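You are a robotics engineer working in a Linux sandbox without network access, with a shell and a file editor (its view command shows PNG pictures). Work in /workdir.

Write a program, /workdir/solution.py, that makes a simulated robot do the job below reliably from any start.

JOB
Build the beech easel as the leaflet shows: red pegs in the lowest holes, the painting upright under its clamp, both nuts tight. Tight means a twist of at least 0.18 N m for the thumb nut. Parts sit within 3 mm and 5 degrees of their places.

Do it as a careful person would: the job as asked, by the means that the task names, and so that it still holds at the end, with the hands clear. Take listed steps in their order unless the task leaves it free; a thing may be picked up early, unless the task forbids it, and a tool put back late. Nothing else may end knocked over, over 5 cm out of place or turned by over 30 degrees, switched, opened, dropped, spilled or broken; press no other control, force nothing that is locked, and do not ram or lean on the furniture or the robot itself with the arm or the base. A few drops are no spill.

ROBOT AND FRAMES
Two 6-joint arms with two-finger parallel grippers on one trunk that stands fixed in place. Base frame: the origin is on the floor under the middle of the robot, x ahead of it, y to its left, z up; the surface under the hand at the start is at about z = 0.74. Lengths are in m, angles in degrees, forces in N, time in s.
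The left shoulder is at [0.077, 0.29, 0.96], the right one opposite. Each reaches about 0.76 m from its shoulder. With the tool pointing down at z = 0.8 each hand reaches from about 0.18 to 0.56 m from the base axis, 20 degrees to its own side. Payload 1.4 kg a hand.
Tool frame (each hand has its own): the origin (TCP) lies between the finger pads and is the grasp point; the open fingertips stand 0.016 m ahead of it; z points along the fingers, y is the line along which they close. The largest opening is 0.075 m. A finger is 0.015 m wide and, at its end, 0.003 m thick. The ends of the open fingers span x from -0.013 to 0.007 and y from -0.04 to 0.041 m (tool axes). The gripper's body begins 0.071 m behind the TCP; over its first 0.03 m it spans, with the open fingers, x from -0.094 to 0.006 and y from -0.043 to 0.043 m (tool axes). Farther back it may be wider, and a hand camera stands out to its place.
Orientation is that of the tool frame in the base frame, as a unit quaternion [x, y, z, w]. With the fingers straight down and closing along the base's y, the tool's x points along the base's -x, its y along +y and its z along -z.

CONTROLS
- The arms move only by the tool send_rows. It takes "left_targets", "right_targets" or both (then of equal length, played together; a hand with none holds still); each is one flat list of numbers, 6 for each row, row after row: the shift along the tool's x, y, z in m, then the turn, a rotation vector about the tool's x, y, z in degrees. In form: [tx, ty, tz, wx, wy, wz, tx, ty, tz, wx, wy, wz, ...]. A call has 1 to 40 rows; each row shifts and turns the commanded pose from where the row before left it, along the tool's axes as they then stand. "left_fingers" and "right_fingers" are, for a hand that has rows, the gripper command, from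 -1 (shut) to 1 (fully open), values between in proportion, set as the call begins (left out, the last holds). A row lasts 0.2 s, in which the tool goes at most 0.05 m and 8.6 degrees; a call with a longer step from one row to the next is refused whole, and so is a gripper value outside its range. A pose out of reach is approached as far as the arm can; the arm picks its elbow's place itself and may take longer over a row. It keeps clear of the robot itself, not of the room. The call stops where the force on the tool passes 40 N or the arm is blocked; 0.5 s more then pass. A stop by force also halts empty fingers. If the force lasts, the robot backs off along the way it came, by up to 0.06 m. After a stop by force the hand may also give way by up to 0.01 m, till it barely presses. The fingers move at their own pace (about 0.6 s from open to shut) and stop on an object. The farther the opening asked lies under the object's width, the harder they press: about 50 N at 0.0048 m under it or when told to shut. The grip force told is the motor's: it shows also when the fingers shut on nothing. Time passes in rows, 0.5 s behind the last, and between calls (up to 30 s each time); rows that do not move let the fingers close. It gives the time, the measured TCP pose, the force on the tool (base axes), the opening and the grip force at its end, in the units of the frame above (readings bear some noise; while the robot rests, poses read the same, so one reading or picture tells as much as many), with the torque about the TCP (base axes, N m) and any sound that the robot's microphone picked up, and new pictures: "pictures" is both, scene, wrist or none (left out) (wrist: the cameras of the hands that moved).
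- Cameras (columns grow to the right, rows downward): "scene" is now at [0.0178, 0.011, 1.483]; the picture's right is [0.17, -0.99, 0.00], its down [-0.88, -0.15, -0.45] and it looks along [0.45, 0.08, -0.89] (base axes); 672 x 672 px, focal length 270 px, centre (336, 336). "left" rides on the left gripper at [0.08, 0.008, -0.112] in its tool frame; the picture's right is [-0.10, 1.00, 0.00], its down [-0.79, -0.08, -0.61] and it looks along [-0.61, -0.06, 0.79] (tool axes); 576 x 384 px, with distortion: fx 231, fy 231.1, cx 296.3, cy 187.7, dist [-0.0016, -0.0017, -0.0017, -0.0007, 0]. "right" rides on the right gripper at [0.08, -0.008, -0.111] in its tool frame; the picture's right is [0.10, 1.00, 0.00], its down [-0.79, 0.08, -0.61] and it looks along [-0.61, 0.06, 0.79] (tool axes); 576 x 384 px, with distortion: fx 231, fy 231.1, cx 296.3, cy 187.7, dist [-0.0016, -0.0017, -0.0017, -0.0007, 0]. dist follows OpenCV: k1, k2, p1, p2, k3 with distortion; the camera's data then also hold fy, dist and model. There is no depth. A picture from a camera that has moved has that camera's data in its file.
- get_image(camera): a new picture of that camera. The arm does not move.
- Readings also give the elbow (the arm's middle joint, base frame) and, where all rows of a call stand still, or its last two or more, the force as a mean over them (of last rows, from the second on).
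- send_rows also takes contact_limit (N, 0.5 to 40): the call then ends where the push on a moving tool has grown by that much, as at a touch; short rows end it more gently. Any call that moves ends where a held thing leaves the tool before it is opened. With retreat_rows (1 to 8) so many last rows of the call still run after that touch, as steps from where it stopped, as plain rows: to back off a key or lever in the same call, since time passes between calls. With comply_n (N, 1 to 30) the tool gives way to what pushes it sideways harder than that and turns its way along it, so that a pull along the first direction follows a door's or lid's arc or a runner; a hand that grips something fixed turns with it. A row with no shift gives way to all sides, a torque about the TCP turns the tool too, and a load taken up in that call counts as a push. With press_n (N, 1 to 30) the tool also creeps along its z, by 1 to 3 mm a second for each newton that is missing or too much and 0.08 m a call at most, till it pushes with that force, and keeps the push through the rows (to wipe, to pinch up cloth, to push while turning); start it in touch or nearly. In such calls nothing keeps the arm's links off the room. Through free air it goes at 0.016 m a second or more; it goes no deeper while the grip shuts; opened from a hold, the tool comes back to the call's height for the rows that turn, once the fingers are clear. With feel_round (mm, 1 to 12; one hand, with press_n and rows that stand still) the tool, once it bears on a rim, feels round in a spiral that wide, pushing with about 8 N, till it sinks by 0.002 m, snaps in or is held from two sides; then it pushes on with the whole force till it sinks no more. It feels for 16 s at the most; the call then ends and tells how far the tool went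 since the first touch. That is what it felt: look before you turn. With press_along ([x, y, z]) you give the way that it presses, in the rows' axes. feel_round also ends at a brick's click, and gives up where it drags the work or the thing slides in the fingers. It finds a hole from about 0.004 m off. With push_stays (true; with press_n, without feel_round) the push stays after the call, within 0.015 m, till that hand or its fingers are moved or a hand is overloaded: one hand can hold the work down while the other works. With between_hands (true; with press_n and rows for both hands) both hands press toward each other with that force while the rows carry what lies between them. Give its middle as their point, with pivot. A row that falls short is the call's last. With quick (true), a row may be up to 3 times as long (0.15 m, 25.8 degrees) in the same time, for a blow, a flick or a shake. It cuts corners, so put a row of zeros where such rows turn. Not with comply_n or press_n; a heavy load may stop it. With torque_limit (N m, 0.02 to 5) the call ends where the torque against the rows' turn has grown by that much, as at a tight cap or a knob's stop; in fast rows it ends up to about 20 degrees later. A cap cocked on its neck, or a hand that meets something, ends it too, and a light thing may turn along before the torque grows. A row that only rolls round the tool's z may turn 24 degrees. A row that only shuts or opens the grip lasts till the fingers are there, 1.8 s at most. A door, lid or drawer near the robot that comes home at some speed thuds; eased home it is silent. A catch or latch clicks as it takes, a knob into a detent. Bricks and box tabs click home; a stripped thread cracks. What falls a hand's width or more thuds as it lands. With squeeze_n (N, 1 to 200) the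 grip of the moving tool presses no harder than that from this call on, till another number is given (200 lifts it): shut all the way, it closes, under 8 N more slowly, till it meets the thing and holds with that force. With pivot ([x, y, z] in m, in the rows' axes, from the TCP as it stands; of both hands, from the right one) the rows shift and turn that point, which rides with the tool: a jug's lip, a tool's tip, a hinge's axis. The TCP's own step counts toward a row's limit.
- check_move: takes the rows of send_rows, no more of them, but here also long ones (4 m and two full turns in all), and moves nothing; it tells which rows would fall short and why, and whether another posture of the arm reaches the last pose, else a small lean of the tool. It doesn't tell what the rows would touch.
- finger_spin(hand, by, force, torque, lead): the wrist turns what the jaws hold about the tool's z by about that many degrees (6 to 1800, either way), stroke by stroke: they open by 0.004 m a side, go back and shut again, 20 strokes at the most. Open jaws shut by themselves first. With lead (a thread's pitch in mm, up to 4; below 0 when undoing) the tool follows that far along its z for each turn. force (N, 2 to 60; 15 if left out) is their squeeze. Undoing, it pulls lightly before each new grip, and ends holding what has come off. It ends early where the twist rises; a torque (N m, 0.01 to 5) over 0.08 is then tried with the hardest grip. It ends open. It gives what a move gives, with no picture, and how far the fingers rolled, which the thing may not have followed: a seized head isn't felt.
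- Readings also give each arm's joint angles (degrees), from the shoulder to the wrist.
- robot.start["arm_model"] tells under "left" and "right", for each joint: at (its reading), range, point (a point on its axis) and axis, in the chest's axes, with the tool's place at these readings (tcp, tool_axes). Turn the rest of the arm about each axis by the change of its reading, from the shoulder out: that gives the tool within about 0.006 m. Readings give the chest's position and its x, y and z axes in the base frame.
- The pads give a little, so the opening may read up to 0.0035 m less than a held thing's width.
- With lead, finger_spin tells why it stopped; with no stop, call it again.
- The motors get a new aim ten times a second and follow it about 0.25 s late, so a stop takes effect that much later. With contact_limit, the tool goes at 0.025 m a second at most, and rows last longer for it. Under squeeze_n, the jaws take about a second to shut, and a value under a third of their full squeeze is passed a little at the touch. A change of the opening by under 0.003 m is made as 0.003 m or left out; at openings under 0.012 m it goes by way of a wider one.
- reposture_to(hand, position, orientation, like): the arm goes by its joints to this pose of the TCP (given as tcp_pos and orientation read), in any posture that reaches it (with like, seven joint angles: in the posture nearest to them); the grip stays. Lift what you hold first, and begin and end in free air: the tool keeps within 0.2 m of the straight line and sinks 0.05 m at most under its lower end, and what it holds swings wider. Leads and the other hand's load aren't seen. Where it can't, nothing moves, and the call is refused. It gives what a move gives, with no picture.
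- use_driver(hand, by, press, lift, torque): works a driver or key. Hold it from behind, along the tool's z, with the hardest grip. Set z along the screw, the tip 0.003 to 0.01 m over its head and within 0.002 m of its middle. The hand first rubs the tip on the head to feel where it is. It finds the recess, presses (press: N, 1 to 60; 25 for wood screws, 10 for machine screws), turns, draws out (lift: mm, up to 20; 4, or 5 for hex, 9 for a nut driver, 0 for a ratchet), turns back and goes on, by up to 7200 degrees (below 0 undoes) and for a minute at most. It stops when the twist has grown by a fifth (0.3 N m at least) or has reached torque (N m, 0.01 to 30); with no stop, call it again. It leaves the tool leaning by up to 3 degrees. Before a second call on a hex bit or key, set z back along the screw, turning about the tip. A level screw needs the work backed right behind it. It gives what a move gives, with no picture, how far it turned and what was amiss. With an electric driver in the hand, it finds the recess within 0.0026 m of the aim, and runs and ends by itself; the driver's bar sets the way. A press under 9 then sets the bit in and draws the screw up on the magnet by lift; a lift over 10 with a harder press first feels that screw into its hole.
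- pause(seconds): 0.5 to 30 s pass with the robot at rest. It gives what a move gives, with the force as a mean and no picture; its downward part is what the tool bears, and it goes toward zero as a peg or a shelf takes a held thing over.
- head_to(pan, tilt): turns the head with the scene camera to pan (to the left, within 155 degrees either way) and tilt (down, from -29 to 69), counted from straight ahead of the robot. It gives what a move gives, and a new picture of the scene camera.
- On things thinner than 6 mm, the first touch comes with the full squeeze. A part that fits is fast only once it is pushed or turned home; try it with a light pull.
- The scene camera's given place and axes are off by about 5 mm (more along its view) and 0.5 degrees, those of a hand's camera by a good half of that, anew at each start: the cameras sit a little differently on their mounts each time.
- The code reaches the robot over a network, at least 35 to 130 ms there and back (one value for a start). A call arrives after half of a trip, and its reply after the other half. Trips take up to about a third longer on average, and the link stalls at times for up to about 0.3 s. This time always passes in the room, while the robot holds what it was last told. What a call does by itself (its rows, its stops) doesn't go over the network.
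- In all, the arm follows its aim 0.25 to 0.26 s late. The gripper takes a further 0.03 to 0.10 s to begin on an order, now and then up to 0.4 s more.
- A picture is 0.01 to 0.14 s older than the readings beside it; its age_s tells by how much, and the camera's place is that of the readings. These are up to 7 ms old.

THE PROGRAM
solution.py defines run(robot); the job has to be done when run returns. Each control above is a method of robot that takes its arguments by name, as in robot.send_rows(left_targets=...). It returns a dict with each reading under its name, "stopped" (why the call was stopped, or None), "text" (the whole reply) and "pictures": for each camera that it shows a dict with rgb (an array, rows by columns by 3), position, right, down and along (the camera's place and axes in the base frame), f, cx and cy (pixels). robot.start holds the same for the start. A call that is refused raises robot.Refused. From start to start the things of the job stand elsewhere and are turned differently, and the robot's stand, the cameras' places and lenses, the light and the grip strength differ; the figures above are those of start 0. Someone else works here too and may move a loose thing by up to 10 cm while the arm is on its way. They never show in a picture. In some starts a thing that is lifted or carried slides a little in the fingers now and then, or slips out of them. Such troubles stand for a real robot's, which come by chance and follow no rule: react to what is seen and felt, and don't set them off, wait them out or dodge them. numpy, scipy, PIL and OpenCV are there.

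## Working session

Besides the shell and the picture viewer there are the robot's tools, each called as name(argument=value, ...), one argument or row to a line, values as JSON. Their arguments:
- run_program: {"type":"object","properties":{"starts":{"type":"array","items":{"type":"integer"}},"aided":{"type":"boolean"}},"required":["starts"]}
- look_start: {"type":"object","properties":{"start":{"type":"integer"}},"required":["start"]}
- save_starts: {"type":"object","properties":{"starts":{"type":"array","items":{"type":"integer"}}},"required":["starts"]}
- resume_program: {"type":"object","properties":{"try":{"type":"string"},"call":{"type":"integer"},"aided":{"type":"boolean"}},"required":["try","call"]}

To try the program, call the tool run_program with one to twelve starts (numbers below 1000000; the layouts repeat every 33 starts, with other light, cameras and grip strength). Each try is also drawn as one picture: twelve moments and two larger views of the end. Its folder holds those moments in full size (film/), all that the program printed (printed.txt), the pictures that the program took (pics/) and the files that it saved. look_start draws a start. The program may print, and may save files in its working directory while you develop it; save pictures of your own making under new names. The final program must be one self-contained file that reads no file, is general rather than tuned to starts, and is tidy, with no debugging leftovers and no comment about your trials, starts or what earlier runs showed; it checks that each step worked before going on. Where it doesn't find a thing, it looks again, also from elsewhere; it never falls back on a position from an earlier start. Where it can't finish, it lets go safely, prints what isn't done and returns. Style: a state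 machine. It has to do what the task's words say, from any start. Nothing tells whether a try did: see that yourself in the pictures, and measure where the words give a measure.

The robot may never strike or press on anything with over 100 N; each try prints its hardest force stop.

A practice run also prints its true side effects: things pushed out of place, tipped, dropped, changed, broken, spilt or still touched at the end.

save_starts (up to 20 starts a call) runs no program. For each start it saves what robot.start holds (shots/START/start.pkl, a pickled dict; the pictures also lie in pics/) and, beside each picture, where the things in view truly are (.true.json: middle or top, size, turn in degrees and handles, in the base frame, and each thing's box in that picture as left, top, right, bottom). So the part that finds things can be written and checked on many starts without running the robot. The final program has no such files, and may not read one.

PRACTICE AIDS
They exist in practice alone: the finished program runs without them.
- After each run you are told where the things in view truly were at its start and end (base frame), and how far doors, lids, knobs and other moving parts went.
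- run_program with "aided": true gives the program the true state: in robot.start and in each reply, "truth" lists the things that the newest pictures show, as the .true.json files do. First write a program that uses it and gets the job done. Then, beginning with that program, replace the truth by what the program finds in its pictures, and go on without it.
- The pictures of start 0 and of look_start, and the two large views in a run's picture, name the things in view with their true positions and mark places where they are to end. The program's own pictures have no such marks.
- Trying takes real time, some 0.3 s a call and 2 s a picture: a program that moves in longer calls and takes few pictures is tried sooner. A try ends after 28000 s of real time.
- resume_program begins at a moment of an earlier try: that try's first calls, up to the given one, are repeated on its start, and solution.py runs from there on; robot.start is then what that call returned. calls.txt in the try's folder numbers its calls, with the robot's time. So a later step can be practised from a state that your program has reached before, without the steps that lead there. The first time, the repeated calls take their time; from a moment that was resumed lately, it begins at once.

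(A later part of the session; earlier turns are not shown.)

View /tmp/a.png

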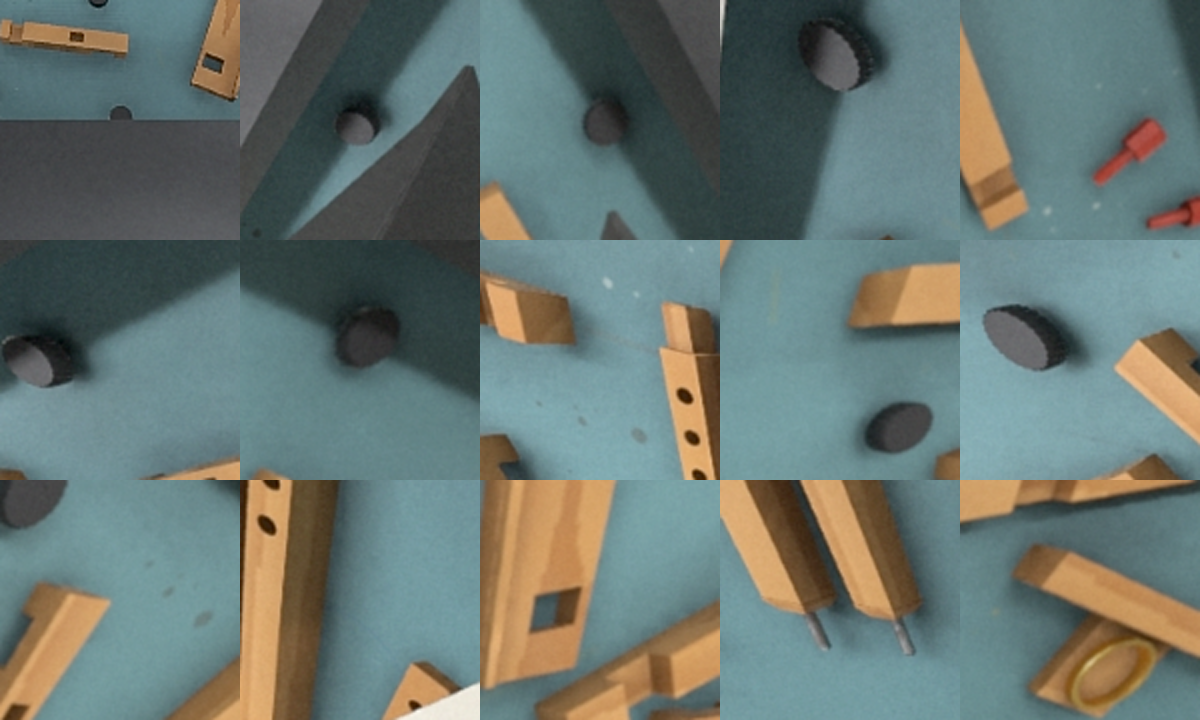

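```bash
cd /workdir/dev; wc -l head.py kin.py shapes.py parts.py eye.py belief.py space.py world.py finder.py grasps.py routes.py planner.py arms.py builder.py; cat head.py builder.py
```

```text
    17 head.py
   155 kin.py
   139 shapes.py
   164 parts.py
   150 eye.py
   193 belief.py
   190 space.py
   142 world.py
   295 finder.py
   117 grasps.py
   121 routes.py
   465 planner.py
   188 arms.py
   592 builder.py
  2928 total
"""Builds the beech easel from the loose parts on the table."""
import contextlib
import functools
import itertools
import math
from dataclasses import dataclass, field

import cv2
import numpy as np
from scipy.ndimage import map_coordinates, maximum_filter1d
from scipy.spatial import ConvexHull
from scipy.spatial.transform import Rotation


class Trouble(Exception):
    """A step did not go as it should."""


# ---------------------------------------------------------------- the job, as a state machine

class Builder:
    """Each state is a method that does one step and gives the next state."""
    MOST_STEPS, MOST_TROUBLES = 1500, 16

    def __init__(self, robot):
        self.world = World(robot.start)
        self.arms, self.planner, self.finder = Arms(robot, self.world), Planner(self.world), Finder(self.world)
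        self.start, self.move, self.state, self.troubles = robot.start, None, self.survey, 0
        self.route, self.engaged, self.repeats, self.replans, self.flaws = [], False, 0, 0, []

    def run(self):
        for count in itertools.count():
            if count == self.MOST_STEPS:
                self.state = self.give_up
            self.step()
            if self.state is None:
                return

    def step(self):
        try:
            self.state = self.state()
        except Exception as trouble:
            print(f'Trouble: {trouble}.')
            self.troubles += 1
            self.state = self.recover if self.troubles < self.MOST_TROUBLES else self.give_up

    # -------- helpers

    def look(self, reply, camera):
        """Learns from the picture in a reply, and notes the loose parts that are not where they were."""
        picture = Picture(reply['pictures'][camera])
        support = self.world.look(picture, camera)
        doubtful = [part for part, share in support.items() if self.world.free(part) and share < 0.4]
        if doubtful:
            self.finder.check(picture, camera, doubtful)
        return picture

    def watch(self, reply):
        """Learns from the working hand's picture in a reply, and from one of the hand that looks on."""
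        other = OTHER[self.move.hand]
        self.look(reply, self.move.hand)
        if self.move.watched:
            self.look(self.arms.robot.get_image(camera=other), other)

    def scan(self, reply, camera):
        """Looks, and tries to find the lost parts in the same picture."""
        picture = self.look(reply, camera)
        if camera == 'scene':
            self.finder.check(picture, camera, [part for part in self.world.parts if part.loose()], strict=True)
        while self.finder.lost() and self.finder.find(picture, camera):
            self.world.look(picture, camera)
        return picture

    def overview(self):
        for hand in HANDS:
            self.park(hand)
        reply = self.arms.call('head_to', pan=0, tilt=58)
        self.world.aim_head(Picture(reply['pictures']['scene']))
        return self.scan(reply, 'scene')

    def space(self, hand, opening=None):
        world, held = self.world, self.world.held(hand)
        load = carried(held.local(), part_balls(held.kind)) if held else None
        other, its = whole_arm(OTHER[hand], world.tools[OTHER[hand]].angles()), world.held(OTHER[hand])
        obstacles = self.planner.obstacles().add_part(its.kind, its.pose()) if its else self.planner.obstacles()
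        return Space(hand, opening or world.opening[hand], obstacles, load, other)

    def park(self, hand):
        if np.abs(self.world.tools[hand].angles() - parked(hand)).max() > 8:
            self.arms.travel(hand, self.space(hand), parked(hand))

    def reach(self, hand, pose, stand_off, opening=None):
        """Travels to the first of some steps back from a pose that is free and within reach."""
        space, tool = self.space(hand, opening), self.world.tools[hand]
        q = ik(hand, np.array([back(pose) for back in stand_off] + [pose]))
        good = joint_margin(q - tool.offset()) > 2
        good[good] = space.clearance(q[good]) > 0.012
        return self.arms.travel(hand, space, q[good.argmax() if good.any() else -1], opening=opening, pictures='wrist')

    # -------- states

    def survey(self):
        for hand in HANDS:
            self.world.fit(Picture(self.start['pictures'][hand]), hand, [self.world.tools[hand]]).accept()
            self.arms.rebase(hand)
        self.start = None
        self.finder.map_table(self.overview())
        return self.search if self.finder.lost() else self.settle_site

    def settle_site(self):
        if not self.planner.choose_site():
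            raise Trouble('there is no place within reach to build the easel')
        return self.choose

    def search(self):
        """Looks for the lost parts from the head, then from the hands, nearest to where they were last first."""
        if self.planner.site is not None:
            self.overview()
        views = [(hand, q) for hand in HANDS for q in lookouts(hand)]
        while self.finder.lost() and views:
            last = self.finder.lost()[0].nominal[:3, 3] * [1, 1, 0]
            hand, q = views.pop(int(np.argmin([norm(fk(*view)[:3, 3] - last) for view in views])))
            self.park(OTHER[hand])
            if self.space(hand).clearance(q[None])[0] > 0.02:
                self.scan(self.arms.travel(hand, self.space(hand), q, pictures='wrist'), hand)
        if self.finder.lost():
            for part in self.finder.lost():
                part.upset = True
            raise Trouble(f'the {self.finder.lost()[0].kind.name} is not to be seen')
        if self.planner.site is None:
            self.finder.map_table(self.overview())
            return self.settle_site
        return self.choose

    def choose(self):
        kind = next((kind for kind in KINDS.values() if self.planner.open_seats(kind)), None)
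        if kind is None:
            return self.finish
        if self.finder.lost():
            return self.search
        self.move = self.planner.next_move(kind)
        if self.move is None:
            raise Trouble(f'no way to take the {kind.name}')
        self.park(OTHER[self.move.hand])
        return self.approach

    def approach(self):
        """Brings the open hand over the part; plans anew if the part is not as expected."""
        move, hand, part = self.move, self.move.hand, self.move.part
        planned = self.grip_pose()
        reply = self.reach(hand, planned @ shift(z=-move.grasp.overlap - 0.012),
                           [lambda T: shift(z=0.04) @ T @ shift(z=-0.01), lambda T: shift(z=0.02) @ T], self.opening(0))
        for close in (False, True):
            if close:
                reply = self.arms.glide(hand, self.grip_pose() @ shift(z=-move.grasp.overlap - 0.012), pictures='wrist')
            picture = self.look(reply, hand)
            if part.upset and part.kind.round:
                self.finder.review(picture, hand, part)
            elif part.found:
                self.finder.check(picture, hand, [part], strict=not close and self.replans < 2)
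            if self.finder.lost():
                self.scan(reply, hand)
            distance, angle = gap(self.grip_pose(), planned)
            if not part.found or distance > 0.03 or angle > 8:
                self.replans += 1
                if self.replans % 5 == 0:
                    raise Trouble(f'the {part.kind.name} is not where it seems to be')
                return self.choose
        if self.finder.lost() and self.replans < 2:
            self.replans += 1
            return self.search
        move.origin, self.replans = part.pose() @ move.swing, 0
        return self.rake if move.raked else self.take

    def opening(self, which):
        """The opening for taking (0) or leaving (1) the part."""
        return float(min(self.move.grasp.width + self.move.slack[which], FULL_OPENING))

    def grip_pose(self):
        return self.move.part.pose() @ self.move.swing @ self.move.grasp.poses

    def empty(self):
        return self.world.opening[self.move.hand] < self.move.grasp.width - 0.005

    def close_on(self, slack):
        """Puts the fingers round the part and shuts them; tells whether they got there."""
        move, hand, part = self.move, self.move.hand, self.move.part
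        tool, grip = self.world.tools[hand], self.grip_pose()
        before = grip @ shift(z=-move.grasp.overlap - 0.005)
        if slack < 0.02:
            self.arms.settle(hand, before, within(grip, (4, slack / MM / 10, 4), 3), tries=3)
        self.arms.glide(hand, before, grip @ shift(z=-0.003), stride=0.008)
        self.arms.settle(hand, grip, within(grip, (1.5, 1.5, 1.0), 1.5))
        error = twist(grip, tool.pose()) * [1, 0, 1, 0, 1, 0]
        if norm(error[:3]) > 0.006:
            self.arms.glide(hand, tool.pose() @ shift(z=-0.015), learn=False)
            self.arms.learned[hand][:] = 0
            return False
        self.arms.grip(hand, 0.0, squeeze_n=part.kind.squeeze)
        if self.empty():
            part.lose()
        if self.empty() or self.world.opening[hand] > move.grasp.width + 0.002:
            raise Trouble(f'the {part.kind.name} is not rightly between the fingers')
        doubt = spread((1.2, part.kind.give, 1.2), (2.2 * part.kind.give, 2.0, 1.5 * part.kind.give))
        part.fix(tool, inv(move.grasp.poses @ twisted(error)), doubt, np.zeros(3))
        part.seat = None
        return True

    def take(self):
        move, hand, part = self.move, self.move.hand, self.move.part
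        if not self.close_on(move.slack[0]):
            move.misses += 1
            part.stir(part.play())
            if move.misses > 1:
                raise Trouble(f'the fingers do not get round the {part.kind.name}')
            return self.approach
        self.look(self.arms.glide(hand, shift(z=Planner.LIFT) @ self.world.tools[hand].pose(), pictures='wrist'), hand)
        return self.lay if move.seat is None or part is self.world.sill else self.offer

    def rake(self):
        """Lays the shut fingers over the part and draws it along the table."""
        move, hand, part = self.move, self.move.hand, self.move.part
        over, pull = self.grip_pose(), at(move.target[:3, 3] - move.origin[:3, 3])
        self.arms.glide(hand, shift(z=0.004) @ over, stride=0.008)
        self.arms.settle(hand, over, within(SAME, 2, 3), tries=2)
        low = shift(z=-0.006) @ over
        way = ik(hand, np.vstack([line(over, low, 0.002), line(low, pull @ low, 0.004)]))
        press = self.arms.beyond(hand, way[0], -2.5 * UP)
        self.arms.follow(hand, way + press * np.minimum(np.arange(len(way)) / 4, 1)[:, None], learn=False)
        self.arms.glide(hand, shift(z=0.03) @ pull @ over)
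        part.lay(move.target, on_table(10, 10))
        part.found, part.moves = False, part.moves + 1
        return self.search

    def target(self):
        move = self.move
        return move.target if move.seat is None else self.planner.easel() @ move.target

    def holding_at(self, pose):
        """The tool's pose that puts the held part at a pose."""
        return pose @ inv(self.move.part.local())

    def lay(self):
        move, hand, part = self.move, self.move.hand, self.move.part
        self.look(self.reach(hand, self.holding_at(shift(z=0.02) @ self.target()), [lambda T: shift(z=0.015) @ T]), hand)
        self.arms.glide(hand, *[self.holding_at(shift(z=z) @ self.target()) for z in (0.01, -0.002)], stride=0.006, learn=False)
        T = part.pose()
        level = at(T[:3, 3] * [1, 1, 0]) @ rz(heading((T @ inv(self.target()))[:3, 0])) @ at(self.target()[:3, 3] * [-1, -1, 0]) @ self.target()
        if move.seat is None:
            part.lay(level, on_table(1.5, 1.5))
            part.moves += 1
        else:
            part.lay(level @ inv(move.target), on_table(1.5, 1.5))
            part.seat = move.seat
        return self.release

    def socket(self):
        """The easel's frame, shifted as the parts that are to take the held one, or its next corner, stand."""
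        move, easel, kind = self.move, self.planner.easel(), self.move.part.kind
        points = apply(kind.seats[move.seat], kind.mouths - kind.way_in * kind.entry * (len(self.route) > 0))
        if self.route and self.route[0].alone:
            points = points[points[:, 0] * self.route[0].corner[0] > 0]
        takers, shifts = [part for part in self.world.parts if part.kind.name == kind.taker], []
        for point in points if takers else ():
            taker = min(takers, key=lambda part: abs(part.nominal[0, 3] - point[0]))
            shifts.append(apply(taker.pose() @ inv(taker.nominal), point) - apply(easel, point))
        return at(np.mean(shifts, 0)) @ easel if shifts else easel

    def stance(self, easel, corner, step):
        """The tool's pose for a step of a route."""
        return self.holding_at(easel @ displacement(self.move.part.kind.seats[self.move.seat], corner, step) @ self.move.target)

    def point(self, corner):
        """Where a corner of the held part is."""
        move = self.move
        return apply(move.part.pose() @ inv(move.target) @ move.part.kind.seats[move.seat], corner * MM)

    def offset(self, easel, corner):
        """How far a corner of the held part is from its place (mm)."""
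        return apply(inv(easel @ self.move.part.kind.seats[self.move.seat]), self.point(corner)) / MM - corner

    def height(self, corner=None):
        """How far the held part, or a corner of it, still has to go in (mm)."""
        kind = self.move.part.kind
        return np.max(-self.offset(self.socket(), kind.mouths / MM if corner is None else corner) @ kind.way_in)

    def reach_step(self, easel, corner, step):
        hand, way, wall = self.move.hand, np.abs(self.move.part.kind.way_in), np.abs(step.wall)
        tolerance = within(easel, 0.35 + 0.5 * way, 2) if step.fine else within(easel, 0.9 - 0.3 * way + 0.5 * wall, (2, 2, 0.7))
        pose, now, above = self.stance(easel, corner, step), self.world.tools[hand].pose(), (self.offset(easel, corner) - step.offset)[2] * MM
        if step.dip:
            self.arms.dip(hand, self.point(corner), above)
        elif step.press:
            way = ik(hand, np.vstack([line(now, shift(z=-above) @ now, 0.0015), line(shift(z=-above) @ now, pose, 0.0015)]))
            self.arms.wipe(hand, way, self.point(corner), step.press, easel[:3, :3] @ step.wall,
                           lambda: easel[:3, :3] @ (self.offset(easel, corner) - step.offset) * MM)
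        else:
            self.arms.settle(hand, pose, tolerance, self.point(corner), step.tries)
        self.note(easel, corner, step)

    def note(self, easel, corner, step):
        pass

    def offer(self):
        """Chooses a route that the arm can follow and brings the part to its beginning."""
< truncated lines 322-340 >
...    self.look(self.reach(hand, first, [lambda T, step=step: step @ T for step in back]), hand)
        return self.look_on

    def look_on(self):
        """Brings the free hand's camera to where it sees the joint from a second side."""
        move, hand, other, kind = self.move, self.move.hand, OTHER[self.move.hand], self.move.part.kind
        easel, seated = self.planner.easel(), self.holding_at(self.target())
        poses = [self.stance(easel, stage.corner, step) for route in routes_of(kind.name, move.seat)[:4]
                 for stage in route for step in stage.steps]
        poses += [self.world.tools[hand].pose(), seated, seated @ shift(z=-0.04), at(-easel[:3, :3] @ kind.way_in * kind.entry / 2) @ seated]
        if kind.name == 'nut':
            poses += list(about(self.target()[:3, 3], rz(np.arange(-200, 60, 20))) @ seated)
        busy = np.vstack([whole_arm(hand, q) for q in ik(hand, np.array(poses)) if np.isfinite(q).all()])
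        busy = busy[np.unique(np.round(busy / 0.02), axis=0, return_index=True)[1]]
        backs = (0.003, 0.012, 0.02) if kind.name == 'peg' else (0.003,)
        points = np.vstack([apply(easel @ kind.seats[move.seat], kind.mouths - kind.way_in * (kind.entry + back)) for back in backs]
                           + [self.point(kind.mouths / MM + 3 * kind.way_in)])
        goal = self.planner.vantage(other, points, busy, easel[:3, 0] * (kind.name == 'painting'))
        if goal is not None:
            self.look(self.arms.travel(other, self.space(other), goal, pictures='wrist'), other)
            move.watched = True
        return self.align

    def align(self):
        hand, kind, stage = self.move.hand, self.move.part.kind, self.route[0]
        if not self.world.sill.found:
            raise Trouble('the sill is not where it was laid')
        self.arms.rebase(hand)
        easel = self.socket()
        above = at(-easel[:3, :3] @ kind.way_in * (0 if self.engaged else 0.004)) @ self.stance(easel, stage.corner, stage.steps[0])
        self.watch(self.arms.glide(hand, above, stride=0.004, swing=1.5, pictures='wrist'))
        return self.insert

    def insert(self):
        hand, stage, start = self.move.hand, self.route[0], self.socket()
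        easel, learned = start, self.arms.learned[hand].copy()
        for step in stage.steps:
            self.reach_step(easel, stage.corner, step)
            if step.fine:
                self.watch(self.arms.robot.get_image(camera=hand))
                start = easel = self.socket()
                self.reach_step(easel, stage.corner, step)
            beyond = np.clip(self.offset(easel, stage.corner) * step.wall - 0.5, -1.5, 8)
            easel = easel @ at(beyond * step.wall * MM)
        self.arms.learned[hand] = learned
        self.world.jolt(easel[:3, 3] - start[:3, 3])
        self.watch(self.arms.grip(hand, 0.0, squeeze_n=self.move.part.kind.squeeze, pictures='wrist'))
        self.note(self.socket(), stage.corner, None)
        if self.height(stage.corner if stage.alone else None) < stage.below:
            self.route, self.engaged, self.repeats = self.route[1:], True, 0
            return self.align if self.route else self.screw if self.move.part.kind.name == 'nut' else self.slide
        self.repeats += 1
        return self.align if self.engaged and self.repeats < 3 else self.withdraw

    def slide(self):
        """Takes a part down the uprights a short stretch at a time, and eases it back where it binds."""
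        hand, kind, before = self.move.hand, self.move.part.kind, self.height()
        if before < 22:
            return self.seat
        easel, mouth = self.socket(), kind.mouth / MM
        stretch = 12 if kind.entry / MM - before < 45 or before < 45 or self.repeats else 22
        here, goal = [Step(-kind.way_in * height) for height in (before + 3 * (self.repeats > 0), before - stretch)]
        self.reach_step(easel, mouth, here)
        reply = self.arms.glide(hand, self.stance(easel, mouth, goal), stride=0.004, learn=False, pictures='wrist')
        self.world.jolt(NIL)
        self.watch(reply)
        self.note(self.socket(), mouth, None)
        self.repeats = 0 if self.height() < before - 0.5 * stretch else self.repeats + 1
        return self.slide if self.repeats < 6 else self.let_go

    def seat(self):
        """Takes the entered part the rest of the way."""
        move, hand, part = self.move, self.move.hand, self.move.part
        mouth = part.kind.mouth / MM
        for push in (1.0, 2.5, 4.0):
            easel = self.socket()
            reply = self.arms.lean(hand, self.stance(easel, mouth, HOME.get(part.kind.name, Step(NIL))), self.point(mouth),
                                   easel[:3, :3] @ part.kind.way_in * push, pictures='wrist')
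            self.world.jolt(NIL)
            self.watch(reply)
            self.note(self.socket(), mouth, None)
            if self.height() < 1.8:
                part.fix(self.world.sill, move.target, part.kind.play, apply(move.target, part.kind.mouth))
                part.seat = move.seat
                return self.release
        return self.let_go

    def let_go(self):
        """Leaves a part that has entered but is not home to find its own way."""
        move, part, sill = self.move, self.move.part, self.world.sill
        sinks = np.abs(part.kind.way_in) * min(self.height(), 6)
        part.fix(sill, inv(sill.pose()) @ part.pose(), spread(1.5 + sinks, 1.5))
        part.seat = move.seat
        return self.release

    def arc(self, turn, height, stride):
        """Joint angles that take the hand round the stud by up to so much, as far as there is room."""
        move, hand, easel = self.move, self.move.hand, self.socket()
        tool, angles = self.world.tools[hand], steps(0, turn, stride)
        lag = heading((inv(easel) @ tool.pose())[:3, 1]) - heading((move.target @ move.grasp.poses)[:3, 1])
        move.target = move.target @ rz(lag)
        heights = shift(z=(height + PITCH * np.minimum(angles, 0) / 360) * MM)
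        q = ik(hand, easel @ heights @ move.target @ rz(angles) @ move.grasp.poses)
        other = whole_arm(OTHER[hand], self.world.tools[OTHER[hand]].angles())
        good = joint_margin(q - tool.offset()) > 4
        if good.any():
            good[good] = Space(hand, 0.04, self.planner.obstacles([move.part]), other=other).clearance(q[good]) > -0.002
        count = int(np.argmin(np.r_[True, good[1:], False]))
        move.target = move.target @ rz(angles[count - 1])
        return q[:count], abs(angles[count - 1])

    def nearly_down(self):
        return min(self.height(), THREAD - PITCH * self.move.turned / 360) < 0.75

    def screw(self):
        """One stroke. Near the thread's end it goes in short steps and presses, so that the easel does not turn along."""
        move, hand, late = self.move, self.move.hand, self.nearly_down()
        self.arms.grip(hand, 0.0, squeeze_n=60 if late else 12)
        if self.empty():
            raise Trouble('the nut is not on its stud')
        way, angle = self.arc(-200, self.height(), 4 if late else 7.5)
        way, move.turned = np.vstack([way[:1], way[:1], way]), move.turned + angle
        aims = np.array(self.arms.lead(hand, way)[0])
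        push = np.array([self.arms.beyond(hand, q, -UP * min(k + 1, 3) / 3) for k, q in enumerate(way)])
        for rows in np.array_split(np.arange(len(way)), len(way) // 3 if late else 1):
            reply = self.arms.send(hand, aims[rows] + push[rows] * (14 + 4 * move.loaded if late else 3))
            twist_felt = reply[hand + '_wrist_torque'][2]
            move.loaded = move.loaded + 1 if twist_felt > 0.18 else 0
            self.tell(reply, late)
            if twist_felt > TIGHT or move.loaded > 3:
                return self.tight
        if move.turned > 3600 or angle < 20:
            raise Trouble('the nut does not run down')
        return self.regrip

    def tell(self, reply, late):
        pass

    def regrip(self):
        """Lets go of the nut and turns the hand back for the next stroke."""
        move, hand, part = self.move, self.move.hand, self.move.part
        tool, height = self.world.tools[hand], float(np.clip(self.height(), 0, 6))
        self.arms.relax(hand)
        part.fix(self.world.sill, shift(z=height * MM) @ move.target, spread((1.5, 1.5, 0.8), (0.5, 0.5, 0)))
        part.seat = move.seat
        self.world.jolt(NIL)
        self.arms.grip(hand, move.grasp.width + 0.013)
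        self.watch(self.arms.follow(hand, self.arc(200, height, 7.5)[0], pictures='wrist'))
        seated = self.socket() @ shift(z=float(np.clip(self.height(), 0, 6)) * MM) @ move.target
        self.arms.settle(hand, seated @ move.grasp.poses, within(seated, 1.2, 1.5), tries=2)
        part.fix(tool, inv(tool.pose()) @ seated, spread((1, 0.3, 0.7), (0.5, 0.5, 0)))
        part.seat = None
        return self.screw

    def tight(self):
        move, part = self.move, self.move.part
        move.tight, move.loaded = self.height() < 1.5, 0
        self.world.swivel(self.point(NIL), 6)
        if not move.tight:
            return self.let_go
        part.fix(self.world.sill, move.target, part.kind.play)
        part.seat = move.seat
        return self.release

    def withdraw(self):
        hand, kind, easel = self.move.hand, self.move.part.kind, self.socket()
        rise = kind.entry + (0.022 if kind.name == 'peg' else 0.01) - self.height() * MM
        self.arms.glide(hand, at(-easel[:3, :3] @ kind.way_in * rise) @ self.world.tools[hand].pose(), stride=0.004, learn=False)
        if len(self.move.tried) >= min(len(routes_of(kind.name, self.move.seat)) + 5, 9):
            raise Trouble(f'the {kind.name} does not go in')
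        return self.offer

    def release(self):
        move, hand = self.move, self.move.hand
        tool = self.world.tools[hand]
        self.arms.relax(hand)
        self.arms.grip(hand, self.opening(1))
        reply = self.arms.glide(hand, tool.pose() @ shift(z=-move.grasp.overlap - 0.008), stride=0.01, pictures='wrist')
        if move.tipped:
            move.part.lose()
            return self.search
        self.look(reply, hand)
        return self.choose if move.seat is None or move.part is self.world.sill else self.check

    def check(self):
        """Goes on if the part that was let go sits in its place."""
        move, part, support = self.move, self.move.part, self.world.support
        if move.watched:
            self.look(self.arms.robot.get_image(camera=OTHER[move.hand]), OTHER[move.hand])
        seen = self.world.support.get(part, support.get(part, 1)) > 0.2
        if not seen and part.kind.entry > 0.05:
            part.fix(self.world.sill, move.target, 2 * part.kind.play, apply(move.target, part.kind.mouth))
        in_place = norm(self.offset(self.socket(), part.kind.mouths / MM)).max() < 2.4
        if in_place and (move.tight if part.kind.name == 'nut' else seen or move.retakes):
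            if part.nominal is not move.target:
                part.fix(self.world.sill, move.target, part.kind.play, apply(move.target, part.kind.mouth))
            return self.choose
        move.retakes += 1
        if move.retakes > 3:
            self.flaws.append(f'{part.kind.name} (does not sit right)')
            return self.choose if self.height() < 5 else self.give_up
        return self.retake

    def retake(self):
        """Takes hold again of a part that is in its seat but not in its place."""
        move, kind = self.move, self.move.part.kind
        move.swing = SAME
        if not self.close_on(move.slack[1]):
            return self.release
        self.watch(self.arms.robot.get_image(camera=move.hand))
        self.route, self.repeats = [], 0
        if self.height() > routes_of(kind.name, move.seat)[0][-1].below:
            return self.withdraw
        if kind.name == 'nut':
            return self.screw
        return self.slide if kind.entry > 0.05 or move.retakes == 1 and kind.name != 'painting' else self.withdraw

    def entered(self):
        """Whether the held part is so far into its seat that it would stay there."""
        kind = self.move.part.kind
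        if not self.move.tried or not self.world.sill.found:
            return False
        sideways = self.offset(self.socket(), kind.mouth / MM) * (1 - np.abs(kind.way_in))
        return self.height() < kind.entry / MM - 4 and norm(sideways) < 5

    def recover(self):
        """Frees the hand after trouble: a part that is still held is laid on the table."""
        move = self.move
        if move is None:
            return self.search
        hand, part = move.hand, move.part
        tool = self.world.tools[hand]
        with contextlib.suppress(Trouble):
            self.park(OTHER[hand])
        move.watched = False
        self.arms.rebase(hand)
        if self.world.held(hand) and not self.empty():
            return self.let_go if self.entered() else self.put_down
        if self.world.held(hand):
            part.lose()
        elif part.seat is None and part.found:
            self.planner.failed.append((hand, self.grip_pose()))
        self.arms.grip(hand, self.opening(0))
        if self.space(hand).clearance(tool.angles()[None])[0] < 0.008:
            self.arms.glide(hand, tool.pose() @ shift(z=-0.03))
        self.move = None
        return self.search

    def put_down(self):
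        move, hand = self.move, self.move.hand
        if move.tried:
            back, move.tried = -self.planner.easel()[:3, :3] @ move.part.kind.way_in, []
            self.look(self.arms.glide(hand, at(0.015 * back) @ self.world.tools[hand].pose(), stride=0.004, pictures='wrist'), hand)
        if move.seat is None:
            move.shunned.append(move.target)
        place = self.planner.put_down(move)
        if place is None:
            raise Trouble(f'there is no place to put the {move.part.kind.name} down')
        move.target, move.seat, move.slack, move.tipped = place, None, (move.slack[0], Planner.SLACKS[1]), False
        return self.lay

    def finish(self):
        self.overview()
        return self.report

    def give_up(self):
        """Sets down what is held as well as can be, and takes the hands away."""
        with contextlib.suppress(Trouble):
            state = self.recover() if any(map(self.world.held, HANDS)) else None
            while state in (self.put_down, self.lay, self.let_go, self.release):
                state = state()
        for hand in HANDS:
            with contextlib.suppress(Trouble):
                if self.world.held(hand):
                    self.world.held(hand).lose()
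                    self.arms.grip(hand, FULL_OPENING)
                self.park(hand)
        return self.report

    def report(self):
        undone = [part.kind.name for part in self.world.parts if part.seat is None] + self.flaws
        print(f'Not done: {", ".join(undone)}.' if undone else 'Done: the easel is built.')


def run(robot):
    Builder(robot).run()
```

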